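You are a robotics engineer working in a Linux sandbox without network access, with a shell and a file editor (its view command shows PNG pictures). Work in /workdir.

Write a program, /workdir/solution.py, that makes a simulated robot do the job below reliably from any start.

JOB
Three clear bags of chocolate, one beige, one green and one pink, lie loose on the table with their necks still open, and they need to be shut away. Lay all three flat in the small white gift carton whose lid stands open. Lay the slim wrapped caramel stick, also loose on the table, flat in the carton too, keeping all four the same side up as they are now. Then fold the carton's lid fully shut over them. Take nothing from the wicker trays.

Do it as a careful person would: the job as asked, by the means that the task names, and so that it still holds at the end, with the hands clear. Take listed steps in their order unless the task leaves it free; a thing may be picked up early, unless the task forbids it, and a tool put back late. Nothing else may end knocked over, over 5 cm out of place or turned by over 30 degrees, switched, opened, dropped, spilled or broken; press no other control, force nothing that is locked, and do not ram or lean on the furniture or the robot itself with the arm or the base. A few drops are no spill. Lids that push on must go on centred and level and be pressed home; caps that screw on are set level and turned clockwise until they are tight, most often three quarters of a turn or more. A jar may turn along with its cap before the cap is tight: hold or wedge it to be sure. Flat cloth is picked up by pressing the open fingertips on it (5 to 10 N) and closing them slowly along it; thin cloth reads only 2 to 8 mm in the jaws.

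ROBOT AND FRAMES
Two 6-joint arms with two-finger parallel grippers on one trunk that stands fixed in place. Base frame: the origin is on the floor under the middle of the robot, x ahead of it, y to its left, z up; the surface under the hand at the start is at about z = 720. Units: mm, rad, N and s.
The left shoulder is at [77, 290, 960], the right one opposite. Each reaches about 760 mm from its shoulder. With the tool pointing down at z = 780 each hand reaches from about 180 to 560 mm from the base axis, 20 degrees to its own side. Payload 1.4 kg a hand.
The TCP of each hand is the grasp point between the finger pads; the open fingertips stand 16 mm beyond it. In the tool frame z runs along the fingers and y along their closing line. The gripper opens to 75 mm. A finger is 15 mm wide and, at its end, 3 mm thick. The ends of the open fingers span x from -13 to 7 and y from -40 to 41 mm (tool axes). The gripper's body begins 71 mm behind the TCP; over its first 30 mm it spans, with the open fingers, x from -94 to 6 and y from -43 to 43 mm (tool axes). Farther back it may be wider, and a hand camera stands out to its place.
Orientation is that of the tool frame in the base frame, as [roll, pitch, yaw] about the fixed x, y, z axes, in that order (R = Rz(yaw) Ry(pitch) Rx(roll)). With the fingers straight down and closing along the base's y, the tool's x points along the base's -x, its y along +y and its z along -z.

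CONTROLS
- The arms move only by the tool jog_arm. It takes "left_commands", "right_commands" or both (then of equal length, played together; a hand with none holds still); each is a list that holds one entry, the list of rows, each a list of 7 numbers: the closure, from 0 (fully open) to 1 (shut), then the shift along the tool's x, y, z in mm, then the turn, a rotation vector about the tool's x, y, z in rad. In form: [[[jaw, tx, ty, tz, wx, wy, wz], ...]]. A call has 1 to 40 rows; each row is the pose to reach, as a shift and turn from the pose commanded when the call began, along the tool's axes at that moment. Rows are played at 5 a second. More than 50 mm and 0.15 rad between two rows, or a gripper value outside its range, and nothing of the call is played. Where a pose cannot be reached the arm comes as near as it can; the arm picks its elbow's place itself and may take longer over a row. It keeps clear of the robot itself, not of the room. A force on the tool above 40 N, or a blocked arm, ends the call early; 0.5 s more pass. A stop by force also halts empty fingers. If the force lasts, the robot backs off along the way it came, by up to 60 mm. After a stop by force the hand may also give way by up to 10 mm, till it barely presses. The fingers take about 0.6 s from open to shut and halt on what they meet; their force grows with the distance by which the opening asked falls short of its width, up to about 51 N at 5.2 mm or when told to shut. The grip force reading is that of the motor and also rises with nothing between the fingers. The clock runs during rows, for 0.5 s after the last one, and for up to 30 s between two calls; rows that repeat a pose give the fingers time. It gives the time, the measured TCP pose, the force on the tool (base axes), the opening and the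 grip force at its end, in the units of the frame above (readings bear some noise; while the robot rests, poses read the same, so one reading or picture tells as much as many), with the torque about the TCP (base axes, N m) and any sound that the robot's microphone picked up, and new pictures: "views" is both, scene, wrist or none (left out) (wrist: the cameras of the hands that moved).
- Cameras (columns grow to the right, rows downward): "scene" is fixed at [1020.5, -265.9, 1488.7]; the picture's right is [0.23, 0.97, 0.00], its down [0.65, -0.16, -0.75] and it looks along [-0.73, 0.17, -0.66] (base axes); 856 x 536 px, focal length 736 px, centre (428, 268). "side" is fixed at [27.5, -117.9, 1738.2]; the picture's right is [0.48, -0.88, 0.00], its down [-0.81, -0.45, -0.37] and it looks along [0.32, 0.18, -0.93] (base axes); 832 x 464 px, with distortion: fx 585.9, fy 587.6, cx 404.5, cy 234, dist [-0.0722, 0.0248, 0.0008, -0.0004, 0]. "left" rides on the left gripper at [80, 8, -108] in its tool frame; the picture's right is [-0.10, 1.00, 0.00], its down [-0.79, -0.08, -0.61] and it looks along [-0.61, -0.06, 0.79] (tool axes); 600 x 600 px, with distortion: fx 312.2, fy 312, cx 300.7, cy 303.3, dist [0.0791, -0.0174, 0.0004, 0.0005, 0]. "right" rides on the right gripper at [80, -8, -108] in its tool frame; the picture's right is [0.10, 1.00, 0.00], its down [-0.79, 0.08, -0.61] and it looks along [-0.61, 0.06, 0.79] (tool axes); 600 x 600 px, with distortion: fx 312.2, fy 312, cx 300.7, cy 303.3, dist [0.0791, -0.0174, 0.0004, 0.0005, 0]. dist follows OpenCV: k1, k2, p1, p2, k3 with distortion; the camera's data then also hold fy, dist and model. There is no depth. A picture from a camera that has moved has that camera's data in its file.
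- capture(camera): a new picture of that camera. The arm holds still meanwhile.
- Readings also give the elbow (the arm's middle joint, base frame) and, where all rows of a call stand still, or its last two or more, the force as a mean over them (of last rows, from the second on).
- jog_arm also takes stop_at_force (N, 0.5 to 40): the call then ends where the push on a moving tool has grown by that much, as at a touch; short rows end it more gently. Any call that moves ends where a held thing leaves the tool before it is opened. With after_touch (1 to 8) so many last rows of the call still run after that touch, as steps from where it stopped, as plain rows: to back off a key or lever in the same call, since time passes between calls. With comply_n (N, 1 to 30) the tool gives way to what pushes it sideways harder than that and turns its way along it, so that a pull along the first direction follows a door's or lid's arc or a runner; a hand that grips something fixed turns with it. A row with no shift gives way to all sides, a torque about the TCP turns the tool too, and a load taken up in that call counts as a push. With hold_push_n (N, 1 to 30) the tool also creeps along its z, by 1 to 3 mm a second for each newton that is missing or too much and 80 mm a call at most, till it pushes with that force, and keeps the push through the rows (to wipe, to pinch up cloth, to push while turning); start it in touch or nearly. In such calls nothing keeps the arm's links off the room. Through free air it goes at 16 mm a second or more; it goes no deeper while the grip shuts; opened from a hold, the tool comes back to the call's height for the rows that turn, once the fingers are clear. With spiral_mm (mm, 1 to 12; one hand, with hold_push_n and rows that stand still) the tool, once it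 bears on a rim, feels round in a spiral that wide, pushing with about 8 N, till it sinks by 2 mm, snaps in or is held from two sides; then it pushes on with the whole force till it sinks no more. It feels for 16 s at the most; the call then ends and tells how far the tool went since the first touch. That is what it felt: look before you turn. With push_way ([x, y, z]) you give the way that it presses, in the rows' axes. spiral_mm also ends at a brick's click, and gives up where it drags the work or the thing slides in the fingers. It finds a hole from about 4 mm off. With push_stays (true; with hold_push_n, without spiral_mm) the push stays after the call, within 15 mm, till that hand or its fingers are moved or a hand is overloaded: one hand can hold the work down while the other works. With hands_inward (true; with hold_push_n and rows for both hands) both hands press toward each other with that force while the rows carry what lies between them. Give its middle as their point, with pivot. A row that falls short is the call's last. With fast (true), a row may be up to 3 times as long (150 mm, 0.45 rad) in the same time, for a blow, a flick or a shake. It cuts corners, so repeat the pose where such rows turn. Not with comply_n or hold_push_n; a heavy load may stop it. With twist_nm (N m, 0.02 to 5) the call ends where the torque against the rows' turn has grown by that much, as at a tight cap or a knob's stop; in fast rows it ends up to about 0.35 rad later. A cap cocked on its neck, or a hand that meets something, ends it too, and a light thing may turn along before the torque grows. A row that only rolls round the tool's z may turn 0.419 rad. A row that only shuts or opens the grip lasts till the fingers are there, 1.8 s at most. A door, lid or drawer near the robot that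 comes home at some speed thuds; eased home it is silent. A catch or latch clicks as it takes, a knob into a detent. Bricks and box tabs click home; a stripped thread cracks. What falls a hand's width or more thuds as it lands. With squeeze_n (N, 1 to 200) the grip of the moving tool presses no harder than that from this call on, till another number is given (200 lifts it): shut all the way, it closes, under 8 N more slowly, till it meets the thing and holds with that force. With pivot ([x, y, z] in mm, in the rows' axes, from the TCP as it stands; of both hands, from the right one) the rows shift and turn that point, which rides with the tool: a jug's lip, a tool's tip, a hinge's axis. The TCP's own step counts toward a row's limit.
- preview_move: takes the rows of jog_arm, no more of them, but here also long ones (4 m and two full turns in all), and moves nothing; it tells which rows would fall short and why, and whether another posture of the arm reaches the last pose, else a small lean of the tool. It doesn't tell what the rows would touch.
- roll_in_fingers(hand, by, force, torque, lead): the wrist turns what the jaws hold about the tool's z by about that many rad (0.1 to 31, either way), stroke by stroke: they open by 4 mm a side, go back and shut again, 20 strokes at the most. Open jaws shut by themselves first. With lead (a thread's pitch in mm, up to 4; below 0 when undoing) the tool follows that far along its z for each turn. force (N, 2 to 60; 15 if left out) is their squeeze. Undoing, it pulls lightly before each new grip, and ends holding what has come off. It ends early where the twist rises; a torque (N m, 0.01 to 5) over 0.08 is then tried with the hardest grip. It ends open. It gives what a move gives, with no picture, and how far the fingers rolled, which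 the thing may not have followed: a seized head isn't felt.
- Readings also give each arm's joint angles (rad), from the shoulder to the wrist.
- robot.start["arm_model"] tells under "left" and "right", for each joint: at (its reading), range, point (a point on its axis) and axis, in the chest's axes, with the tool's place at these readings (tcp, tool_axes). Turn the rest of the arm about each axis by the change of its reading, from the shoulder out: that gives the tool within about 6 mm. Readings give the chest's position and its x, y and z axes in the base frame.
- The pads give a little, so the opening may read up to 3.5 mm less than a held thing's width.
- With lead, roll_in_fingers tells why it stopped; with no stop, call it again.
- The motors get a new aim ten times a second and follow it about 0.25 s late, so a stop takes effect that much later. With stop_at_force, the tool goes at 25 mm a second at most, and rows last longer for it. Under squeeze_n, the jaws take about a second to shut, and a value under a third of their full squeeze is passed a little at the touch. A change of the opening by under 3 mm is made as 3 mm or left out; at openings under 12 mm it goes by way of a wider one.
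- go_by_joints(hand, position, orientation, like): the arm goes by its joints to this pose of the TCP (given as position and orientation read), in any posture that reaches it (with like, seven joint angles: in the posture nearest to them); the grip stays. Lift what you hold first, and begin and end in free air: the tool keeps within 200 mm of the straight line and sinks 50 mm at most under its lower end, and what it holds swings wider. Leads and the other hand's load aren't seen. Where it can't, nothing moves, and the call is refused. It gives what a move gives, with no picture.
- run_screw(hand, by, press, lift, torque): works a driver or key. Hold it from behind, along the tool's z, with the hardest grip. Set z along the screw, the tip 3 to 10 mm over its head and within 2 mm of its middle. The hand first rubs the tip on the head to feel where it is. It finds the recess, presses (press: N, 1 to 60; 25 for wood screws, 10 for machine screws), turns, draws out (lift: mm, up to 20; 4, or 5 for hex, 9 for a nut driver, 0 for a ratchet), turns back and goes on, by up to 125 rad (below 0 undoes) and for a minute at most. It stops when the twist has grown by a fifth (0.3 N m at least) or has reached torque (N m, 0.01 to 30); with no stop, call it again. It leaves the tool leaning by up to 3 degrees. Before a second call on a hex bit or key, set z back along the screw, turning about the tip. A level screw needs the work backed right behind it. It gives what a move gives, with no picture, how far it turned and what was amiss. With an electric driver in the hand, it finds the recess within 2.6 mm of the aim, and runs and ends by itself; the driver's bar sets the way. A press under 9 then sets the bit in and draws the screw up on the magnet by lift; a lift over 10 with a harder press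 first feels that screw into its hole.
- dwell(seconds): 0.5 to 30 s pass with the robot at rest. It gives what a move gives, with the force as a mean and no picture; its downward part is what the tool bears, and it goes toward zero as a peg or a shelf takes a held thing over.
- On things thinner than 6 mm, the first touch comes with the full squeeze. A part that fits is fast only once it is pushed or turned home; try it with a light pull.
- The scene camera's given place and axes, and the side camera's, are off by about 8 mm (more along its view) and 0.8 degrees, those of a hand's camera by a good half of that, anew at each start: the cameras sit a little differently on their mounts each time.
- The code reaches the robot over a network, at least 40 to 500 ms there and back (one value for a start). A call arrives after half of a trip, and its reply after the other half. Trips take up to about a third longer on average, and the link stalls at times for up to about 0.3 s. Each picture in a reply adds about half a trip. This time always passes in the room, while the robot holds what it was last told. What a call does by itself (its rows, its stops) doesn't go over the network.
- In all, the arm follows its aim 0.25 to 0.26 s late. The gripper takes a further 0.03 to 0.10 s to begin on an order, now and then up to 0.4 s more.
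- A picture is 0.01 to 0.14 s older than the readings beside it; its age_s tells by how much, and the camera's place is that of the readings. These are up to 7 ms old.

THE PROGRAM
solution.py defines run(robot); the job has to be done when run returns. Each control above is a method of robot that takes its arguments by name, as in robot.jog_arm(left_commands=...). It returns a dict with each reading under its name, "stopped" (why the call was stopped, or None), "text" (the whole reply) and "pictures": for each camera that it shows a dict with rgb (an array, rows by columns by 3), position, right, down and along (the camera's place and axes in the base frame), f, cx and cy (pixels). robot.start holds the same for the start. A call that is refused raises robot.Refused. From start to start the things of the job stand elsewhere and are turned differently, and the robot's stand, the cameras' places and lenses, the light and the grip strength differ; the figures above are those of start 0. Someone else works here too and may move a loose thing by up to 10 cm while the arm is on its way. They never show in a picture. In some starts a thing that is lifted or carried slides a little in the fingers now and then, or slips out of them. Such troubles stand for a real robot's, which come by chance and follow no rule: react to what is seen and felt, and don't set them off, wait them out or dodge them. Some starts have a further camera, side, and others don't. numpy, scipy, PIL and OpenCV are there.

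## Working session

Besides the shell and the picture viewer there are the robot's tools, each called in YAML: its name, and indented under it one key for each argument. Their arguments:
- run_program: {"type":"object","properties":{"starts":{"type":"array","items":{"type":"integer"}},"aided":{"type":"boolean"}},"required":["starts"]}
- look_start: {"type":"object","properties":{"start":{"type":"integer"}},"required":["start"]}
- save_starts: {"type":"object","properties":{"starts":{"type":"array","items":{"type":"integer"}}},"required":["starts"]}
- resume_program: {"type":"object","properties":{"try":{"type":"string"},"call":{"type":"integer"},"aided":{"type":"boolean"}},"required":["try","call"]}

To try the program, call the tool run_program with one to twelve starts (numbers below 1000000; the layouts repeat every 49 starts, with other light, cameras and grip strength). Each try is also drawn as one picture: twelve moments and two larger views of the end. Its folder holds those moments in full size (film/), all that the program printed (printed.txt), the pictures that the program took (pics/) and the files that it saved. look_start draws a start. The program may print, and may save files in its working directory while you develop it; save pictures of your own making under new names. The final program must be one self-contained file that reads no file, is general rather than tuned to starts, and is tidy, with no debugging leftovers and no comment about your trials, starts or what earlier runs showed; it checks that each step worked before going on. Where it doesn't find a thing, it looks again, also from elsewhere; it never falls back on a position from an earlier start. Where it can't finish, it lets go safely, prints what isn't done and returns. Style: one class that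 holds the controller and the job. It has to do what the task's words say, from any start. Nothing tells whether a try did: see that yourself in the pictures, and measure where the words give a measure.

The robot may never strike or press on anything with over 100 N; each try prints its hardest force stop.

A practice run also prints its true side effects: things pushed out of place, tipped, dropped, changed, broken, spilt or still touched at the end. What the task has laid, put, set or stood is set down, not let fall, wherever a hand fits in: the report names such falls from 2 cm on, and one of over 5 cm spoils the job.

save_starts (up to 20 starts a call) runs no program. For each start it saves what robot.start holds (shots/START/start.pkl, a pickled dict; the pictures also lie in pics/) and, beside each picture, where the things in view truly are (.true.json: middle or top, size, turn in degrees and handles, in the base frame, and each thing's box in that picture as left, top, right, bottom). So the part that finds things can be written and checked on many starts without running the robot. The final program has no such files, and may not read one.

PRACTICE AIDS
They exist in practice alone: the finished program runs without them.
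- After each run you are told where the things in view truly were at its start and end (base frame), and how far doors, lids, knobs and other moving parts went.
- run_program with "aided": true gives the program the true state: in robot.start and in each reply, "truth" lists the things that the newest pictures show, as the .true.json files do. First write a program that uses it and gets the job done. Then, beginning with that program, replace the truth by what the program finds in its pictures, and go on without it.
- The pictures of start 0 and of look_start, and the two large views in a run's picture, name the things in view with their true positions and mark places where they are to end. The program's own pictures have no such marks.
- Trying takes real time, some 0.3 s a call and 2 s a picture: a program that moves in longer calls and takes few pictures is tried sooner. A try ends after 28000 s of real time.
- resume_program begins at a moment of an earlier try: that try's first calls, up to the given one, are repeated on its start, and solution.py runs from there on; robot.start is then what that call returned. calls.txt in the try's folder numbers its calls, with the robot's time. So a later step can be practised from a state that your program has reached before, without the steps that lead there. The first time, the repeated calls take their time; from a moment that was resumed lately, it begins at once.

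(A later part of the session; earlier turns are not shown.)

```bash
cd /workdir && sed -n 1,420p solution.py
```

```text
"""Lay three chocolate bags and a caramel stick in a gift carton and fold its lid shut.

The carton, whose shape is known, also serves to calibrate each arm and its camera. Every
packet is found again from close by before it is gripped, and is set down on a stack in the
middle of the carton. Poses are 4 x 4 matrices in the base frame; units are mm, rad and N.
"""
from itertools import product
from types import SimpleNamespace as Record

import cv2
import numpy as np
from numpy.lib.stride_tricks import sliding_window_view
from numpy.linalg import inv, norm
from scipy.optimize import least_squares
from scipy.spatial.transform import Rotation

DEG = np.pi / 180
HANDS = {"left": 1, "right": -1}

# The table's height, the middle and half sizes of the area that is searched, and the places
# in it at which the hands' cameras are aimed in turn when a thing doesn't show.
TABLE = 720.0
AREA_MIDDLE, AREA = (480, 30), (360, 660)
SEARCH = [(330, 0), (330, -200), (330, 200), (560, 250), (560, -150), (560, 50), (330, 400)]

# The carton's frame lies on the table under its middle, with x toward the hinge.
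HALF_WIDTH, HALF_LENGTH, RIM, FLOOR = 55.3, 80.5, 38.6, 4.0
LID, FLAP, LID_OPEN = 111.0, 16.0, 121 * DEG

# A packet's frame lies under its middle, with x toward the neck. Film, sweet and LABEL are half
# sizes; the sweet's middle lies at x = sweet_at, that of the label on the underside at label_at.
# Closing jaws straighten a packet from up to SKEW.
BAG = Record(name="bag", film=(63, 23), sweet=(36.5, 16), sweet_at=-20, label_at=-37, grip=43.5, thick=8.5)
STICK = Record(name="caramel stick", film=(57, 14), sweet=(32.5, 6), sweet_at=-13, label_at=-26,
               grip=28.5, thick=7.0)
LABEL = (14, 13)
SKEW = 30 * DEG

# The arm: which readings are joints, their lag by friction, the links' masses (kg), the
# joints' usual give under load (rad per N m) and the usual error of their readings. At
# home, straight ahead and pointing down, the TCP lies about where it is read.
JOINTS = [0, 1, 3, 4, 5, 6]
LAG = np.array([3.7, 10.0, 5.7, 4.5, 5.5, 5.2]) * 1e-3
MASSES = np.array([0, 1.47, 0.98, 0.47, 0.4, 0.7])
SAG = np.array([0, 0.6, 0.4, 4.5, 6, 0]) * 1e-3
MISREAD = np.array([0.4, 0.3, 0.3, 2.5, 2.5, 2.5]) * DEG
HOME = np.array([0, 0.2, 1.66, 1.285, 1.571, 0])

# The hand in its tool frame: the widest opening, the point of touch, the open fingers' tips and a
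# finger's corners as the camera sees them, and balls (x, y, z, radius) that fill the hand.
JAW = 75.0
TIP = np.array([4.0, 0, 16])
SEEN_TIPS = np.array([[5.2, 39.5, 14.6], [5.2, -39.5, 14.6]])
FINGER_OUTLINE = np.array([[9, -1, 16], [9, 4, 16], [-13, -1, 10], [-38, -1, -25],
                           [-60, -1, -60], [7, 33, -58]])
FINGER_BALLS = np.array([[2, 2, 12, 4], [-7, 2, 11, 4], [0, 3, 0, 6], [-14, 3, -2, 6],
                         [-2, 4, -18, 8], [-25, 4, -18, 8], [-4, 8, -38, 12], [-42, 6, -38, 11],
                         [-6, 12, -60, 16], [-40, 12, -60, 16], [-74, 12, -63, 16]])
PALM_BALLS = np.array([[x, y, -82, 20] for x in (-14, -74) for y in (-27, 0, 27)]
                      + [[-44, 0, z, 36] for z in (-110, -140, -170)]
                      + [[80, 0, -113, 22], [50, 0, -122, 12], [20, 0, -128, 12]])
TIP_BALLS, ARM_BALLS = 12, 37

# The robot's base plate and mast, with the room that it keeps round them: middles and half sizes.
TRUNK = [((0, 0, 810), (176, 450, 56)), ((-60, 0, 1000), (90, 200, 1000))]

# How far the jaws part to let go, and the hands before and after a pass.
RELEASE, PART = 10.0, 60.0

# How far a packet and, in all, the carton are slid to make room.
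NUDGE, SHOVE = 65.0, 38.0


def pose(position=(0, 0, 0), turn=(0, 0, 0)):
    """Poses from positions and rotation vectors, which broadcast against each other."""
    position, turn = np.broadcast_arrays(np.asarray(position, float), np.asarray(turn, float))
    out = np.zeros(position.shape[:-1] + (4, 4))
    rotation = Rotation.from_rotvec(turn.reshape(-1, 3).copy()).as_matrix()
    out[..., :3, :3] = rotation.reshape(out.shape[:-2] + (3, 3))
    out[..., :3, 3], out[..., 3, 3] = position, 1
    return out


def shift(x=0.0, y=0.0, z=0.0):
    return pose(np.stack(np.broadcast_arrays(x, y, z), -1))


def spin(axis, angle):
    return pose(turn=np.multiply.outer(angle, np.eye(3)["xyz".index(axis)]))


def on_table(x, y, yaw):
    return shift(x, y, TABLE) @ spin("z", yaw)


def from_axes(position, axes):
    return pose(position, Rotation.from_matrix(np.transpose(axes)).as_rotvec())


def hand_pose(frame, facing=0.0, pitch=0.0, lean=0.0):
    """Tool poses with the fingertips at a frame's origin; pitch swings them the way they face."""
    return frame @ spin("z", facing) @ spin("x", lean) @ spin("y", np.pi - pitch) @ pose(-TIP)


def yaw_of(frame):
    return np.arctan2(frame[..., 1, 0], frame[..., 0, 0])


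def levelled(frame):
    return on_table(frame[0, 3], frame[1, 3], yaw_of(frame))


def turn_of(frame):
    return Rotation.from_matrix(frame[..., :3, :3]).as_rotvec()


def apart(one, other):
    """Distance between two frames as seen from above."""
    return norm(one[..., :2, 3] - other[..., :2, 3], axis=-1)


def carry(frame, points):
    """Points (n x 3) given in one frame or many, expressed in the parent frame."""
    return points @ np.swapaxes(frame[..., :3, :3], -1, -2) + frame[..., None, :3, 3]


def place_of(frame, point):
    return frame[..., :3, :3] @ point + frame[..., :3, 3]


def angle_about(axis, one, other):
    """The turn about a unit axis that takes one direction to the other."""
    return np.arctan2(np.cross(one, other) @ axis,
                      (one * other).sum(-1) - (one @ axis) * (other @ axis))


def crossing(eyes, guesses):
    """Where the rays from the eyes through guesses at one point meet."""
    rays = (guesses - eyes) / norm(guesses - eyes, axis=1, keepdims=True)
    weights = 1.003 * np.eye(3) - rays[:, :, None] * rays[:, None]
    return np.linalg.solve(weights.sum(0), np.einsum("nij,nj->i", weights, guesses))


def wrap(angle, period=2 * np.pi):
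    return (angle + period / 2) % period - period / 2


def ramp(value, zero, one):
    return np.clip((value - zero) / (one - zero), 0, 1)


def grid(*axes):
    """All combinations of the given values, one flat array for each axis."""
    return [a.ravel().astype(float) for a in np.meshgrid(*axes, indexing="ij")]


def span(limit, step):
    return np.arange(-int(limit / step), int(limit / step) + 1) * step


def project(view, points, camera=None):
    """Pixels at which a view shows the points."""
    camera = view.camera if camera is None else camera
    local = (points - camera[:3, 3]) @ camera[:3, :3]
    depth = np.maximum(local[..., 2], 1e-3)
    x, y = np.clip(local[..., 0] / depth, -1.5, 1.5), np.clip(local[..., 1] / depth, -1.5, 1.5)
    k1, k2, p1, p2, k3 = view.dist
    r = np.minimum(x * x + y * y, 2.5)
    gain = 1 + r * (k1 + r * (k2 + r * k3))
    return np.stack([x * gain + 2 * p1 * x * y + p2 * (r + 2 * x * x),
                     y * gain + 2 * p2 * x * y + p1 * (r + 2 * y * y)], -1) * view.f + view.centre


def along_ray(view, frame, heights):
    """A frame moved, along the camera's line of sight to it, to each of these heights."""
    ray = (view.camera - frame)[:3, 3]
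    return pose(np.outer(heights - frame[2, 3], ray / ray[2])) @ frame


def sample(image, pixels, outside=0.0):
    """Values of an image at a list or a table of pixels."""
    table = pixels.reshape(-1, pixels.shape[-2], 2).astype(np.float32)
    values = cv2.remap(image, table, None, cv2.INTER_LINEAR, borderValue=outside)
    return values.reshape(pixels.shape[:-1] + image.shape[2:])


def blur(image, sigma):
    return cv2.GaussianBlur(image.astype(np.float32), (0, 0), sigma)


def distance_to(mask):
    """Distance of each cell to a mask, in cells; below zero within it."""
    outside, inside = (cv2.distanceTransform(np.uint8(part), cv2.DIST_L2, 5) for part in (~mask, mask))
    return outside.clip(0, 99) - inside


def cover(mask, pixels):
    """Mark the convex hull of the pixels in a mask."""
    cv2.fillConvexPoly(mask, cv2.convexHull(np.round(pixels).astype(np.int32)), 1)


def outline_of(shape):
    """Points in pairs just inside a packet's long edges, from its foot to its neck."""
    x, y = grid(np.linspace(-1, 1, 7), (-1, 1))
    return np.c_[x * (shape.film[0] - 4), y * (shape.film[1] - 4), 4 + 0 * x]


def carton_faces(lid):
    """Corners of the four walls, the floor, the lid and its flap in the carton's frame."""
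    foot = np.array([[1, 1, 0], [1, -1, 0], [-1, -1, 0], [-1, 1, 0]]) * [HALF_WIDTH, HALF_LENGTH, 0]
    rim = foot + [0, 0, RIM]
    out, inward = np.array([[-np.cos(lid), 0, np.sin(lid)], [-np.sin(lid), 0, -np.cos(lid)]])
    fold = rim[:2] + (LID - 2.3) * out + [[0, -2, 0], [0, 2, 0]]
    walls = [[foot[i], foot[i - 1], rim[i - 1], rim[i]] for i in range(4)]
    return np.array(walls + [foot + [0, 0, 2],
                             [rim[0], rim[1], rim[1] + LID * out, rim[0] + LID * out],
                             [fold[0], fold[1], fold[1] + FLAP * inward, fold[0] + FLAP * inward]])


def unobstructed(points, eye, lid):
    """Which points the carton leaves in sight of the eye (all in the carton's frame)."""
    rays = eye - points
    length = norm(rays, axis=-1)
    free = np.ones(length.shape, bool)
    for face in carton_faces(lid):
        sides = face[[1, 3]] - face[0]
        normal = np.cross(*sides)
        part = ((face[0] - points) @ normal) / (rays @ normal + 1e-9)
        hit = (points + part[..., None] * rays - face[0]) @ sides.T / (sides ** 2).sum(1)
        free &= ~((part * length > 0.5) & (part < 1) & (abs(hit - 0.5) < 0.5).all(-1))
    return free


def carton_edges(eye, lid):
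    """Points on the carton's edges that the eye can see, and the edges' directions there."""
    faces = carton_faces(lid)
    lines = [wall[pair] for wall in faces[:4] for pair in ([0, 1], [2, 3], [0, 3])]
    lines += [faces[5][pair] for pair in ([1, 2], [2, 3], [3, 0])] + [faces[6][[2, 3]]]
    points, along = [], []
    for a, b in lines:
        count = int(norm(b - a) / 8)
        points += [a + (b - a) * (i + 0.5) / count for i in range(count)]
        along += [(b - a) / norm(b - a)] * count
    seen = unobstructed(np.array(points), eye, lid)
    return np.array(points)[seen], np.array(along)[seen]



class CartonPacker:
    """The robot's controller and the job. A step that fails raises RuntimeError."""

    def __init__(self, robot):
        self.robot, self.readings = robot, dict(robot.start)
        self.arms = {hand: self.make_arm(hand) for hand in HANDS}
        self.nudges = {name: np.eye(4) for name in robot.start["pictures"] if name not in HANDS}
        self.carton = self.home = self.clutter = self.stray = None
        self.loose, self.packed, self.tried, self.pushes, self.slips = [], [], [], 0, 0
        self.random = np.random.default_rng(0)

    # ------------------------------------------------------------------ the arm's geometry

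    def make_arm(self, hand):
        start = self.readings
        model = {key: np.array(value) for key, value in start["arm_model"][hand].items()}
        chest = from_axes(start["chest position"], start["chest axes"])
        axes, points = model["axis"][JOINTS] @ chest[:3, :3].T, carry(chest, model["point"][JOINTS])
        axes /= norm(axes, axis=1, keepdims=True)
        twists = np.zeros((6, 4, 4))
        twists[:, :3, :3], twists[:, :3, 3] = np.cross(np.eye(3), axes[:, None]), np.cross(points, axes)
        tool = pose(start[f"{hand}_position"],
                    Rotation.from_euler("xyz", start[f"{hand}_orientation"]).as_rotvec())
        mount = inv(tool) @ self.camera_pose(start["pictures"][hand])
        return Record(hand=hand, axes=axes, points=points, twists=twists,
                      at=model["at"][JOINTS], limits=model["range"][JOINTS].T,
                      tool=chest @ from_axes(model["tcp"], model["tool_axes"]),
                      wrist=points[5] + axes[5] * (axes[5] @ (points[4] - points[5])),
                      given_mount=mount, mount=mount, offset=np.zeros(6), sag=SAG, base=np.zeros(3),
                      lead=np.zeros(6), jaw=start[f"{hand}_width"], held=None)

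    def joints(self, arm):
        return np.array(self.readings[f"{arm.hand}_joint angles"])[JOINTS]

    def opening(self, arm):
        return self.readings[f"{arm.hand}_width"]

    @staticmethod
    def chain(arm, joints):
        """Tool pose, joint points and joint axes of the ideal arm at these angles."""
        turn = (joints - arm.at)[..., None, None]
        links = np.eye(4) + np.sin(turn) * arm.twists + (1 - np.cos(turn)) * (arm.twists @ arm.twists)
        for i in range(1, 6):
            links[..., i, :, :] = links[..., i - 1, :, :] @ links[..., i, :, :]
        lines = links[..., :3, :3] @ np.dstack([arm.points, arm.axes])
        return links[..., 5, :, :] @ arm.tool, lines[..., 0] + links[..., :3, 3], lines[..., 1]

    def misreading(self, arm, joints):
        """What the true joint angles have over those read: an offset, and sag under weight."""
        tool, points, axes = self.chain(arm, joints)
        middles = (points + np.concatenate([points[..., 1:, :], tool[..., None, :3, 3]], -2)) / 2
        arms = (np.triu(np.ones((6, 6))) * MASSES) @ middles
        arms -= np.cumsum(MASSES[::-1])[::-1, None] * points
        return arm.offset + arm.sag * (np.cross(arms, [0, 0, -9.81e-3]) * axes).sum(-1)

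    def tool_at(self, arm, joints=None):
        """The true tool pose at these readings, or at the present ones."""
        joints = self.joints(arm) if joints is None else joints
        return pose(arm.base) @ self.chain(arm, joints + self.misreading(arm, joints))[0]

    def joints_for(self, arm, tool):
        """Readings nearest to these true tool poses, and the room left to the arm's limits."""
        (pan, tilt, _, _, lean, roll), (base, shoulder, elbow, hinge) = arm.axes, arm.points[:4]

        def tilted(angle):
            return pose(turn=np.multiply.outer(angle, tilt))[..., :3, :3]

        motion = pose(-arm.base) @ tool @ inv(arm.tool)
        heading = angle_about(pan, arm.wrist - base, place_of(motion, arm.wrist) - base)
        motion = pose(base, np.multiply.outer(-heading, pan)) @ pose(-base) @ motion
        pitch = angle_about(tilt, roll, motion[..., :3, :3] @ roll)
        goal = place_of(motion, arm.wrist) + tilted(pitch) @ (hinge - arm.wrist) - shoulder
        upper, fore = elbow - shoulder, hinge - elbow
        cosine = ((goal ** 2).sum(-1) - upper @ upper - fore @ fore) / (2 * norm(upper) * norm(fore))
        bend = np.arccos(np.clip(cosine, -1, 0.98)) - angle_about(tilt, upper, fore)
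        lift = angle_about(tilt, upper + tilted(bend) @ fore, goal)
        rest = tilted(-pitch) @ motion[..., :3, :3]
        joints = wrap(arm.at + np.stack([heading, lift, bend, pitch - lift - bend,
                                         angle_about(lean, roll, rest @ roll),
                                         angle_about(roll, lean @ rest, lean)], -1))
        joints -= self.misreading(arm, joints)
        room = np.minimum(joints - arm.limits[0], arm.limits[1] - joints).min(-1)
        return np.clip(joints, *arm.limits), np.minimum(room, 0.98 - cosine)

    # ------------------------------------------------------------------ moving

    def jog(self, arm, steps, **options):
        """Play tool poses, given from the one now commanded, with the jaws at arm.jaw."""
        origin = np.eye(4)
        for first in range(0, len(steps), 40):
            part = inv(origin) @ steps[first:first + 40]
            rows = np.c_[np.full(len(part), 1 - arm.jaw / JAW).clip(0, 1), part[:, :3, 3], turn_of(part)]
            self.readings.update(self.robot.jog_arm(**{f"{arm.hand}_commands": [rows.tolist()]}, **options))
            if self.readings["stopped"]:
                arm.lead = np.zeros(6)
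                raise RuntimeError(f"the {arm.hand} arm was stopped: {self.readings['stopped']}")
            origin = origin @ part[-1]

    def follow(self, arm, waypoints, pace):
        """Go through joint angles, at most pace mm a row, leading each joint by its friction."""
        here = self.joints(arm)
        aims = [here + arm.lead]
        for there in waypoints:
            tools = self.chain(arm, np.linspace(here, there, 9))[0]
            steps = inv(tools[:-1]) @ tools[1:]
            length = 8 * max(norm(steps[:, :3, 3], axis=1).max(), 330 * norm(turn_of(steps), axis=1).max())
            eased = np.sin(np.linspace(0, np.pi / 2, int(length * np.pi / 2 / pace) + 2)[1:]) ** 2
            arm.lead = np.where(abs(there - here) > 1e-3, np.sign(there - here) * LAG,
                                arm.lead.clip(-LAG, LAG))
            aims += list(here + eased[:, None] * (there - here) + arm.lead)
            here = there
        tools = self.chain(arm, np.clip(aims, *arm.limits))[0]
        self.jog(arm, inv(tools[0]) @ tools[1:])

    @staticmethod
    def slack(arm, tool):
        """By how much the tool's height may miss its aim in free air; it grows with the reach."""
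        return 2.5 + apart(tool, pose(arm.points[0])) / 200

    def slide(self, arm, tool):
        """Move a short way through free air, and correct till the tool has arrived."""
        goal = self.joints_for(arm, tool)[0]
        for _ in range(3):
            self.follow(arm, [goal], 16)
            arm.lead += (goal - self.joints(arm)) / 2
            miss = norm((self.tool_at(arm) - tool)[:3, 3] / [3, 3, self.slack(arm, tool)])
            if miss < 0.7:
                return
        if miss > 2.2:
            raise RuntimeError(f"the {arm.hand} hand stays short of its aim")

    def travel(self, arm, goal):
        """Go to joint angles round whatever stands in the way."""
        if abs(goal - self.joints(arm)).max() > 0.02:
            self.follow(arm, self.route(arm, goal), 28 if arm.held else 36)

    def lift(self, arm, height):
        tools = shift(z=np.array([0.3, 1]) * height) @ self.tool_at(arm)
        self.follow(arm, self.joints_for(arm, tools)[0], 16)

    def lower(self, arm, tool, deepest, firm=1):
        """Sink in steps onto what lies at the tool pose and ease off. Gives the height above it.

        The joints are soft, so a touch shows as the tool staying short of its aim.
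        """
        give = firm * self.slack(arm, tool)
        for aim in range(8, -deepest - 1, -4):
            goal = self.joints_for(arm, shift(z=aim) @ tool)[0]
            self.follow(arm, [goal], 6)
            arm.lead += goal - self.joints(arm)
            height, astray = self.tool_at(arm)[2, 3] - tool[2, 3], apart(self.tool_at(arm), tool) > 14
            if astray or height - aim > (give if aim < -give else 2.2 * give):
                break
        push, arm.lead = arm.lead, arm.lead.clip(-LAG, LAG) / 2
        pushing, resting = self.chain(arm, self.joints(arm) + [push, arm.lead])[0]
        self.jog(arm, inv(pushing) @ resting[None])
        if astray:
            raise RuntimeError(f"the {arm.hand} hand is pushed aside on its way down")
        return height

    def set_jaw(self, arm, width):
        """Open or shut the jaws, gently, with the arm at rest."""
        if width != arm.jaw:
            rows, arm.jaw = 4 if width else 8, min(width, JAW)
            self.jog(arm, np.tile(np.eye(4), (rows, 1, 1)), squeeze_n=10)

    # ------------------------------------------------------------------ pictures

    def look(self, name):
        """A new picture, with its camera and with soft maps of what its pixels show."""
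        picture = self.robot.capture(camera=name)["pictures"][name]
        view = Record(name=name, hand=name in HANDS, ridges=None, packets=None,
```

```bash
cd /workdir && sed -n 420,860p solution.py
```

```text
        view = Record(name=name, hand=name in HANDS, ridges=None, packets=None,
                      f=np.array([picture["f"], picture.get("fy", picture["f"])]),
                      centre=np.array([picture["cx"], picture["cy"]]) - 0.5,
                      dist=picture.get("dist", np.zeros(5)), rgb=blur(picture["rgb"], 0.7))
        view.hidden = np.zeros(view.rgb.shape[:2], np.float32)
        if view.hand:
            arm = self.arms[name]
            view.joints, view.camera = self.joints(arm), self.tool_at(arm) @ arm.mount
            view.hidden[int(project(view, np.array([6, 0, -55]), arm.mount)[1]):] = 1
            for side in (1, -1):
                finger = (FINGER_OUTLINE + [0, self.opening(arm) / 2, 0]) * [1, side, 1]
                cover(view.hidden, project(view, finger, arm.mount))
        else:
            view.camera = self.nudges[name] @ self.camera_pose(picture)
        red, green, blue = np.moveaxis(np.log(view.rgb + 12), 2, 0)
        yellow, warm, light = (red + green) / 2 - blue, red - green, view.rgb.max(2)
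        wood = (yellow > 0.45) & (warm > 0) & (warm < 0.6 * yellow) & (light > 90)
        tone, warmth, view.light = ([float(np.median(m[wood])) for m in (yellow, warm, light)]
                                    if wood.sum() > 2000 else (0.85, 0.22, 200))
        view.pale = 1 - yellow / tone
        view.rosy = warm - warmth * yellow / tone
        lit = ramp(light / view.light, 0.3, 0.45)
        bleached = ramp(view.pale, 0.36, 0.54)
        tinted = np.maximum(ramp(view.pale, 0.93, 0.85), ramp(abs(view.rosy), 0.06, 0.12))
        view.wood = lit * (1 - bleached) * ramp(abs(view.rosy), 0.2, 0.12)
        view.film = lit * bleached * tinted
        view.white = lit * bleached * (1 - tinted)
        view.dark = np.float32(light < 0.22 * view.light)
        view.hidden = np.maximum(cv2.dilate(view.hidden, np.ones((5, 5))),
                                 cv2.erode(view.dark, np.ones((9, 9))))
        return view

    def tour(self, arm, postures, count):
        """Pictures from the first of the postures and then from others, as unlike as can be."""
        traits = np.c_[postures, (self.tool_at(arm, postures) @ arm.mount)[:, :3, 3] / 80]
        novelty = np.full(len(postures), np.inf)
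        for _ in postures[:count]:
            i = novelty.argmax()
            novelty = np.minimum(novelty, norm(traits - traits[i], axis=1))
            self.travel(arm, postures[i])
            yield self.look(arm.hand)

    @staticmethod
    def camera_pose(picture):
        return from_axes(picture["position"], [picture[axis] for axis in ("right", "down", "along")])

    @staticmethod
    def fingertips(arm, views):
        """Pixels of the open fingers' tips: the topmost patches that stay dark in all the views."""
        dark = ramp(np.max([view.rgb.max(2) / view.light for view in views], 0), 0.65, 0.4)
        tips = []
        for corner in np.round(project(views[0], SEEN_TIPS, arm.given_mount)).astype(int) - 35:
            patch = dark[corner[1]:, corner[0]:][:80, :70]
            rows = patch.sum(1, keepdims=True) + 1e-6
            patch = patch * np.clip((60 - rows.cumsum(0)) / rows + 1, 0, 1) + 1e-9
            tips.append(corner + (patch * np.indices(patch.shape)).sum((1, 2))[::-1] / patch.sum())
        return np.array(tips)

    # ------------------------------------------------------------------ seeing the carton

    @staticmethod
    def ridge_maps(view):
        """Soft maps of the picture's edges, one for each of eight directions."""
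        if view.ridges is None:
            shade = np.dstack([np.log(view.rgb.mean(2) + 12), 0.9 * view.pale])
            gx, gy = (cv2.Sobel(shade, -1, i, 1 - i, scale=1 / 8) for i in (1, 0))
            maps = []
            for angle in np.arange(8) * np.pi / 8:
                c, s = float(np.cos(angle)), float(np.sin(angle))
                across = norm(c * gx + s * gy, axis=2) - 1.5 * norm(c * gy - s * gx, axis=2)
                edge = ramp(across, 0.005, 0.06) * (1 - view.hidden)
                maps.append(np.pad(blur(edge, 3 if view.hand else 2), 1))
            view.ridges = np.array(maps, np.float16)
        return view.ridges

    def align_carton(self, view, frame, lids, reach, swing, plane=np.eye(4)):
        """The lid angle and the carton's frame, shifted in a plane, that best meet the picture's edges."""
        ridges = self.ridge_maps(view)
        offsets = np.stack(grid(span(reach, 3), span(reach, 3)), -1) @ plane[:3, :2].T
        likely, best = 1 - 0.04 * (norm(offsets, axis=1) / reach) ** 2, (-1, frame, lids[0])
        for yaw, lid in product(span(swing, 3 * DEG), lids):
            turned = frame @ spin("z", yaw)
            points, along = carton_edges((inv(turned) @ view.camera)[:3, 3], lid)
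            way = project(view, carry(turned, points + along)) - project(view, carry(turned, points))
            layer = np.round(np.arctan2(-way[:, 0], way[:, 1]) * 8 / np.pi).astype(int) % 8
            pixels = project(view, carry(turned, points) + offsets[:, None]) + 1.5
            column = np.clip(pixels[..., 0], 0, ridges.shape[2] - 1).astype(int)
            row = np.clip(pixels[..., 1], 0, ridges.shape[1] - 1).astype(int)
            score = ridges[layer, row, column].sum(1, float) / np.sqrt(len(points)) * likely
            if score.max() > best[0]:
                best = (score.max(), pose(offsets[score.argmax()]) @ turned, lid)
        return best[1:]

    @staticmethod
    def nearest_edges(view, points, ahead, width):
        """For model edge points: the picture's edge nearby, its normal, weight and visibility."""
        pixels = project(view, points)
        way = project(view, ahead) - pixels
        way /= norm(way, axis=1, keepdims=True) + 1e-9
        normal, steps = way[:, ::-1] * [1, -1], span(width + 1, 0.25)
        lines = pixels[:, None] + steps[:, None] * normal[:, None]
        colour = np.mean([sample(view.rgb, lines + i * way[:, None]) for i in range(-2, 3)], 0)
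        shade = colour @ [[1 / 3, 0.75], [1 / 3, 0.75], [1 / 3, -1.5]]
        slope = norm(shade[:, 4:] - shade[:, :-4], axis=2) / (colour.mean((1, 2))[:, None] + 20)
        clear = sample(view.hidden, lines[:, abs(steps) < 3], 1.0).max(1) < 0.01
        steps = steps[2:-2]
        peak = (slope * np.exp(-0.25 * (steps / width) ** 2)).argmax(1)
        weight = ramp(slope[np.arange(len(peak)), peak], 0.01, 0.05)
        weight *= clear & (abs(steps[peak]) < width)
        return pixels + steps[peak, None] * normal, normal, weight, clear

    def fit_carton(self, view, frame, lid, doubt=1.0, hinge=1e-4):
        """Refine the carton's frame and lid angle; doubt scales how far it may leave the table."""
        play = np.array([1e3, 1e3, doubt, 0.003 * doubt, 0.003 * doubt, 10, hinge])
        state = np.zeros(7)
        for width in (9, 6, 4, 3, 2) if view.hand else (5, 3, 2, 2):
            now, angle = frame @ pose(state[:3], state[3:6]), lid + state[6]
            points, along = carton_edges((inv(now) @ view.camera)[:3, 3], angle)
            target, normal, weight, clear = self.nearest_edges(
                view, carry(now, points), carry(now, points + along), width)
            swing = np.cross([0, 1, 0], points - [HALF_WIDTH, 0, RIM])
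            swing[points[:, 2] < RIM + 1e-3] = 0

            def misfit(x):
                placed = carry(frame @ pose(x[:3], x[3:6]), points + swing * (lid + x[6] - angle))
                across = ((project(view, placed) - target) * normal).sum(1)
                return np.r_[weight * np.arctan(across * 3 / width) * width / 3, x / play]

            found = least_squares(misfit, state, x_scale=[1, 1, 1] + [0.005] * 4, max_nfev=15)
            state = found.x
        met = (weight > 0.3) & (abs(found.fun[:-7]) < 0.75 * weight)
        return Record(frame=frame @ pose(state[:3], state[3:6]), lid=lid + state[6], met=met.sum(),
                      share=met.sum() / max(clear.sum(), 1),
                      spread=np.linalg.pinv(found.jac.T @ found.jac, hermitian=True)[:6, :6])

    @staticmethod
    def carton_guesses(view, lid):
        """Frames at which a view shows a pale patch of the carton's outline, best first."""
        x, y, yaw = grid(np.arange(200, 700, 14), np.arange(-350, 420, 14), np.arange(24) * 15 * DEG)
        frames, faces = on_table(x, y, yaw), carton_faces(lid)
        corners = np.array([faces[4], faces[4] + [0, 0, RIM - 2], faces[5]])
        points = np.vstack([*corners, *(corners + np.roll(corners, 1, 1)) / 2])
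        vote = blur((view.white + 0.5 * view.film - view.wood) * (1 - view.hidden), 3)

        def likeness(part):
            pixels = project(view, carry(part, points))
            middle = pixels.mean(1, keepdims=True)
            return sum(weight * sample(vote, middle + scale * (pixels - middle)).mean(1)
                       for scale, weight in ((0.4, 1), (0.85, 1), (1.25, -1)))

        score, guesses = np.concatenate([likeness(part) for part in np.array_split(frames, 8)]), []
        for _ in range(12):
            i = score.argmax()
            guesses.append(frames[i])
            score[(apart(frames, frames[i]) < 50) & (abs(wrap(yaw - yaw[i])) < 35 * DEG)] = -9
        return guesses

    def match_carton(self, views, frame, lids, reach=12, swing=3.5 * DEG):
        """Each view's fit of the carton near a frame; of several lid angles, the best is refined."""
        hinge = 2 * DEG if len(lids) > 1 else 1e-4
        return [self.fit_carton(view, *self.align_carton(view, frame, lids, reach, swing),
                                30 if view.hand and self.home is None else 3, hinge) for view in views]

    def search_carton(self, views):
        """The carton as the views show it, wherever it stands; None if they don't."""
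        lid, fits = self.carton.lid if self.carton else LID_OPEN, []
        for guesses in zip(*(self.carton_guesses(view, lid) for view in views)):
            for view, guess in zip(views, guesses):
                fits += self.match_carton([view], guess, [lid], 40, 21.5 * DEG)
                fits += self.match_carton([view], levelled(fits[-1].frame) @ spin("z", np.pi), [lid], 24)
            if any(fit.met > 100 and fit.share > 0.88 for fit in fits):
                break
        if self.carton and not self.best_fit(fits, 0.85):
            for near in (self.carton, self.best_fit(fits, 0) or self.carton):
                fits += self.match_carton(views, near.frame, np.arange(60, 151, 4) * DEG, 24, 9.5 * DEG)
        return self.best_fit(fits, 0.6)

    @staticmethod
    def best_fit(fits, share):
        """The best of the fits that meet at least this share of the edges in sight, or None."""
        return max((fit for fit in fits if fit.share > share and fit.met > 25),
                   key=lambda fit: fit.met * fit.share ** 2, default=None)

    def track_carton(self, views, share):
        """Bring the carton's place up to date; if it or its lid was moved, search with every camera."""
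        fit = self.best_fit(self.match_carton(views, self.carton.frame, [self.carton.lid]), share)
        if not fit or apart(fit.frame, self.carton.frame) > 8:
            fit = self.find_carton([*self.nudges, *HANDS])
        self.carton = Record(frame=levelled(fit.frame), lid=fit.lid)

    def sight_carton(self, view, turns):
        """The carton as an uncalibrated hand's camera shows it, turned in one of these ways, or None."""
        fits = []
        for turn, depth in product(turns, span(30, 10)):
            guess = pose(depth * view.camera[:3, 2]) @ self.carton.frame @ spin("z", turn)
            aligned = self.align_carton(view, guess, [self.carton.lid], 66, 12.5 * DEG, view.camera)
            fits.append(self.fit_carton(view, *aligned, doubt=30))
        return self.best_fit(fits, 0.8)

    def register(self, view, reach):
        """Set a view's camera right by where it shows the carton. Gives the correction, or None."""
        fit = self.best_fit(self.match_carton([view], self.carton.frame, [self.carton.lid], reach), 0.7)
        if not fit:
            return None
        nudge = self.carton.frame @ inv(fit.frame)
        view.camera = nudge @ view.camera
        return nudge

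    # ------------------------------------------------------------------ seeing the packets

    def top_view(self, view, frame, half_x, half_y, step=1):
        """Pixels of a grid on a frame's plane (rows along x), and which of them are out of sight."""
        x, y = np.meshgrid(span(half_x, step), span(half_y, step), indexing="ij")
        points = carry(frame, np.dstack([x, y, 0 * x]))
        pixels, into = project(view, points), inv(self.carton.frame)
        free = unobstructed(carry(into, points[1::3, 1::3]), (into @ view.camera)[:3, 3], self.carton.lid)
        behind = cv2.dilate(cv2.resize(np.float32(~free), x.shape[::-1]), np.ones((5, 5)))
        hidden = np.maximum(view.hidden, cv2.dilate(view.dark, np.ones((5, 5))))
        return pixels, np.maximum(sample(hidden, pixels, 1.0), behind)

    def in_carton(self, frame):
        return (abs((inv(self.carton.frame) @ frame)[:2, 3]) < [HALF_WIDTH, HALF_LENGTH]).all()

    def spot_packets(self, view):
        """Everything on the table that a view shows to be a bag or a stick."""
        step = 3
        pixels, hidden = self.top_view(view, shift(*AREA_MIDDLE, TABLE + 4), *AREA, step)
        wood, film, white = (sample(m, pixels) * (1 - hidden)
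                             for m in (view.wood, view.film, view.white))
        other = 1 - wood - film - white - hidden
        within = film + 0.2 * white - wood - other
        around = wood + 0.5 * (white + hidden) - 0.5 * (other + film)
        x, y = np.meshgrid(span(81, step), span(81, step), indexing="ij")
        yaws, found = np.arange(20) * np.pi / 20, []
        for shape in (BAG, STICK):
            scores = []
            for yaw in yaws:
                beyond = np.maximum(abs(x * np.cos(yaw) + y * np.sin(yaw)) - shape.film[0],
                                    abs(y * np.cos(yaw) - x * np.sin(yaw)) - shape.film[1])
                core, ring = beyond < -1, (beyond > 3) & (beyond < 12)
                scores.append(cv2.filter2D(within, -1, core / core.sum())
                              + cv2.filter2D(around, -1, ring / ring.sum()))
            score, turn = np.max(scores, 0), np.argmax(scores, 0)
            for _ in range(6):
                i, j = np.unravel_index(score.argmax(), score.shape)
                if score[i, j] < 1.15:
                    break
                place = AREA_MIDDLE + (np.array([i, j]) - np.array(score.shape) // 2) * step
                packet = self.fit_packet(view, shape, on_table(*place, yaws[turn[i, j]]))
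                packet.score = packet.outline + packet.sweet + score[i, j] - 1
                found.append(packet)
                cv2.circle(score, (int(j), int(i)), 14, 0, -1)
        return found

    def fit_packet(self, view, shape, frame, reach=12, swing=9 * DEG, film=1.0, rosy=None):
        """Refine a packet's frame, within its plane, on the edges of its film and its sweet.

        With the sweet's colour given as rosy, that very packet is meant, and that way round.
        """
        half_x, half_y = (int(half) + reach + 10 for half in shape.film)
        window = np.s_[half_x - reach:half_x + reach + 1, half_y - reach:half_y + reach + 1]
        shade = np.dstack([np.log(view.rgb.mean(2) + 12), 1.5 * view.rosy, 0.7 * view.pale])
        eye = (inv(frame) @ view.camera)[:3, 3]

        def border(maps, middle, size):
            """Mean of four edge maps (-x, +x, -y, +y) along a rectangle's sides, for each shift."""
            total = 0
            for edge, (axis, sign) in zip(maps, product((0, 1), (-1, 1))):
                length = 2 * int(size[1 - axis] - 2) + 1
                line = cv2.blur(edge.astype(np.float32), (1, length) if axis else (length, 1))
                at = middle + sign * size[axis] * np.eye(2)[axis]
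                moved = cv2.warpAffine(line, np.array([[1, 0, -at[1]], [0, 1, -at[0]]]),
                                       line.shape[::-1])
                total = total + moved[window] * (0.3 if axis else 0.2)
            return total

        def slopes(image):
            return [cv2.Sobel(image, -1, i, 1 - i, scale=1 / 8) for i in (0, 1)]

        best = Record(total=-1)
        for yaw in span(swing, max(swing / 15, 1.5 * DEG)):
            turned = frame @ spin("z", yaw)
            pixels, hidden = self.top_view(view, turned @ shift(z=3), half_x, half_y)
            rise = slopes(sample(np.minimum(view.pale, 0.8), pixels))
            outline = border([np.tanh(np.maximum(sign * g, 0) / 0.09) * (1 - hidden)
                              for g in rise for sign in (1, -1)], 0, shape.film)
            pixels, hidden = self.top_view(view, turned @ shift(z=shape.thick - 1), half_x, half_y)
            gx, gy = (norm(g, axis=2) for g in slopes(sample(shade, pixels)))
            ends, sides = (np.tanh(np.maximum(a - b, 0) / 0.05) * (1 - hidden)
                           for a, b in ((gx, gy), (gy, gx)))
            alike = 0 * hidden if rosy is None else ramp(abs(sample(view.rosy, pixels) - rosy), 0.14, 0.05)
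            alike = cv2.blur(alike, (2 * int(shape.sweet[1]) + 1, 2 * int(shape.sweet[0]) + 1))
            for way in (1, -1) if rosy is None else (1,):
                # The sweet's outline takes in those of its sides that face the camera.
                top = np.outer([-1, 1], shape.sweet) + [way * shape.sweet_at, 0]
                corners = np.vstack([top, top + (eye[:2] - top) * (shape.thick - 3) / eye[2]])
                size = np.ptp(corners, axis=0) / 2
                sweet = border([ends, ends, sides, sides], corners.min(0) + size, size)
                colour = np.roll(alike, -way * shape.sweet_at, 0)[window]
                total = blur(film * outline + sweet + 0.6 * colour, 0.8)
                i, j = np.unravel_index(total.argmax(), total.shape)
                if total[i, j] > best.total:
                    at = turned @ shift(i - reach, j - reach) @ spin("z", (way < 0) * np.pi)
                    best = Record(frame=at, shape=shape, total=total[i, j],
                                  outline=outline[i, j], sweet=sweet[i, j], colour=colour[i, j])
        top = best.frame @ shift(shape.sweet_at, 0, shape.thick - 1)
        pixels = self.top_view(view, top, shape.sweet[0] - 3, shape.sweet[1] - 2)[0]
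        best.rosy = np.median(sample(view.rosy, pixels)) if rosy is None else rosy
        return best

    def best_packet(self, view, shape, frames, *search):
        """The best of the fits that begin at these frames."""
        fits = [self.fit_packet(view, shape, frame, *search) for frame in frames]
        return max(fits, key=lambda fit: fit.total)

    def read_side(self, view, packet):
        """A packet as it is or, if a fall on the table has brought its label up, fitted by that."""
        shape = packet.shape
        if not self.slips or self.in_carton(packet.frame):
            return packet
        pixels, hidden = self.top_view(view, packet.frame @ shift(z=shape.thick - 1), 80, 13)
        shade, pale, rosy = (sample(m, pixels) for m in (np.log(view.rgb.mean(2) + 1), view.pale, view.rosy))
        shade, fine, pale, rosy, hidden = (sliding_window_view(m, (21, 17)).reshape(-1, 21 * 17)
                                           for m in (shade, abs(shade - blur(shade, 3)), pale, rosy, hidden))
        dark, middling, bright = np.percentile(shade, (10, 50, 90), axis=1)
        white = (pale.min(1) > 0.87) & (pale.std(1) + rosy.std(1) < 0.04) & (rosy.mean(1) < 0.08)
        white &= (hidden.mean(1) < 0.5) & (middling > np.log(0.75 * view.light))
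        printed = white & (fine.mean(1) > 0.03) & (middling - dark > (bright - middling).clip(0.07) + 0.12)
        if printed.sum() < 8:
            return packet
        x, y = (along[printed].mean() for along in grid(span(70, 1), span(5, 1)))
        frame = packet.frame @ shift(x, y) @ spin("z", (x > 0) * np.pi) @ shift(-shape.label_at)
        overturned = Record(**{**vars(shape), "sweet": LABEL, "sweet_at": shape.label_at})
        return self.fit_packet(view, overturned, frame, 6, 4 * DEG, 1.0, rosy[printed].mean())

    def fit_stray(self, view):
        """The best match for the stray packet near where it was left, at any height and slope."""
        points, along = carton_edges((inv(self.carton.frame) @ view.camera)[:3, 3], self.carton.lid)
        dashes = carry(self.carton.frame, np.stack([points - 4 * along, points + 4 * along], 1))
        cv2.polylines(view.hidden, np.int32(np.round(project(view, dashes))), False, 1, 7)
        shape, rosy = self.stray.shape, self.stray.rosy
        frames = shift(z=np.arange(0, 40, 12)) @ levelled(self.stray.frame)
        rough = self.best_packet(view, shape, frames, 90, 60 * DEG, 0.3, rosy).frame
        height, nod = grid(np.arange(0, 41, 4), np.arange(-2, 3) * 12 * DEG)
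        frames = along_ray(view, rough, TABLE + height) @ spin("y", nod)
        return self.best_packet(view, shape, frames[height >= 45 * abs(nod)], 10, 5 * DEG, 0.3, rosy)

    def note_packets(self, views):
        """Replace the list of loose packets by what the views show, the clearest first."""
        self.loose = []
        for view in views:
            view.packets = view.packets or self.spot_packets(view)
        for packet in sorted((p for view in views for p in view.packets), key=lambda p: -p.score):
            offsets = [abs((inv(other.frame) @ packet.frame)[:2, 3]) for other in self.loose]
            near = min(apart(packet.frame, pose(arm.points[0])) for arm in self.arms.values()) < 720
            if (packet.score > 1.25 and near and not self.in_carton(packet.frame)
                    and not any((offset < [85, 34]).all() for offset in offsets)):
                self.loose.append(packet)

    def map_clutter(self, views):
        """Map, in layers of 20 mm, the distance to space that other things may fill.

        That is where no view sees the table, save on the robot's side of the table's near edge.
        """
        x, y = np.meshgrid(span(AREA[0], 10), span(AREA[1], 10), indexing="ij")
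        spots = np.dstack([x, y, 0 * x]) + [*AREA_MIDDLE, TABLE]
        points, bare, covered = spots + np.arange(14)[:, None, None, None] * [0, 0, 20], 0, 0
        for view in views:
            wood = view.wood * (1 - view.hidden) * ramp(abs(view.rosy), 0.14, 0.09)
            wood = cv2.dilate(cv2.erode(blur(wood, 1.5), np.ones((9, 9))), np.ones((7, 7)))
            pixels = project(view, points)
            bare = bare + (sample(wood, pixels) > 0.8)
            covered = covered + (sample(wood + view.hidden, pixels[0], 1.0) < 0.5)
        table = bare[0] > 0.3 * covered
        known = [(p.frame, (*p.shape.film, 1)) for p in self.loose if p.score > 1.5]
        known.append((self.carton.frame @ shift(30), (HALF_WIDTH + 40, HALF_LENGTH + 10, 1)))
        other = ~table & (self.gap(spots[..., None, :], 25, known) > 0)
        height = 20.0 * (bare == 0).sum(0) * other
        height[(bare[:3] > 0).all(0) | (bare[1:4] > 0).all(0)] = 0
        corners = cv2.approxPolyDP(cv2.convexHull(np.float32(spots[table][:, :2])), 20, True)[:, 0]
        outward = (np.roll(corners, -1, 0) - corners)[:, ::-1] * [1, -1]
        edge = outward[:, 0].argmin()
        near = (spots[..., :2] - corners[edge]) @ outward[edge] > -45 * norm(outward[edge])
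        layers = [other | near] + [(height > 20 * level) & ~near for level in range(1, 15)]
        self.clutter = 10 * np.array([distance_to(layer) for layer in layers])

    # ------------------------------------------------------------------ keeping clear

    def balls(self, arm, joints, opening, held=None):
        """Middles and radii of balls that fill the fingers (tips first), hand, wrist and load."""
        tool, points, _ = self.chain(arm, joints + self.misreading(arm, joints))
        fingers = np.vstack(FINGER_BALLS[:, None] * [[1, 1, 1, 1], [1, -1, 1, 1]])
        hand = np.vstack([fingers, PALM_BALLS])
        wrist = [[0.3, 0.7, 0], [0, 1, 0], [0, 0, 1]] @ points[..., 2:5, :]
        load = carry(held.frame, outline_of(held.shape)) if held else np.zeros((0, 3))
        middles = np.concatenate([carry(tool, hand[:, :3]), wrist, carry(tool, load)], -2) + arm.base
        spread = np.multiply.outer(opening / 2, np.sign(fingers[:, 1:2]))
        middles[..., :len(fingers), :] += spread * tool[..., None, :3, 1]
        return middles, np.r_[hand[:, 3], 34, 46, 48, np.full(len(load), 8)]

    def carton_boxes(self, lid):
        """Frames and half sizes of the carton's walls, lid and flap."""
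        boxes = []
        for face in carton_faces(lid)[[0, 1, 2, 3, 5, 6]]:
            sides = face[[1, 3]] - face[0]
            u, v = sides / norm(sides, axis=1, keepdims=True)
            boxes.append((self.carton.frame @ from_axes(face.mean(0), [u, v, np.cross(u, v)]),
                          np.r_[norm(sides, axis=1) / 2, 1]))
        return boxes

    def robot_boxes(self, arm):
        """Frames and half sizes of boxes round the rest of the robot."""
        boxes = [(pose(middle + arm.base), half) for middle, half in TRUNK]
        boxes.append((pose(arm.points[0]), (60, 60, 300)))
        return boxes + [(self.tool_at(other) @ shift(z=-110), (120, 70, 130))
                        for other in self.arms.values() if other is not arm]

    def obstacles(self, arm, but=None):
        return self.robot_boxes(arm) + self.packet_boxes(but)

    def packet_boxes(self, but=None):
        return [(p.frame, (*p.shape.film, p.shape.thick)) for p in self.loose if p is not but]

    def neighbours(self, packet):
        return self.packet_boxes(packet) + self.carton_boxes(self.carton.lid)

    @staticmethod
    def gap(middles, radii, boxes):
        """The least distance from the balls to any of the boxes."""
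        points, least = np.ascontiguousarray(middles.reshape(-1, 3).T, np.float32), np.inf
        for frame, half in boxes:
            box = np.float32(np.c_[inv(frame)[:3], half])
            beyond = np.maximum(abs(box[:, :3] @ points + box[:, 3:4]) - box[:, 4:], 0)
            least = np.minimum(least, (beyond * beyond).sum(0))
        return (np.sqrt(least).reshape(middles.shape[:-1]) - radii).min(-1)

    def intrusion(self, middles, radii):
        """How deep the balls reach into space that other things may fill; high up, that counts half."""
        if self.clutter is None:
            return np.zeros(middles.shape[:-2])
        level = np.clip((middles[..., 2] - radii - TABLE) // 20, 1, 14).astype(int)
```

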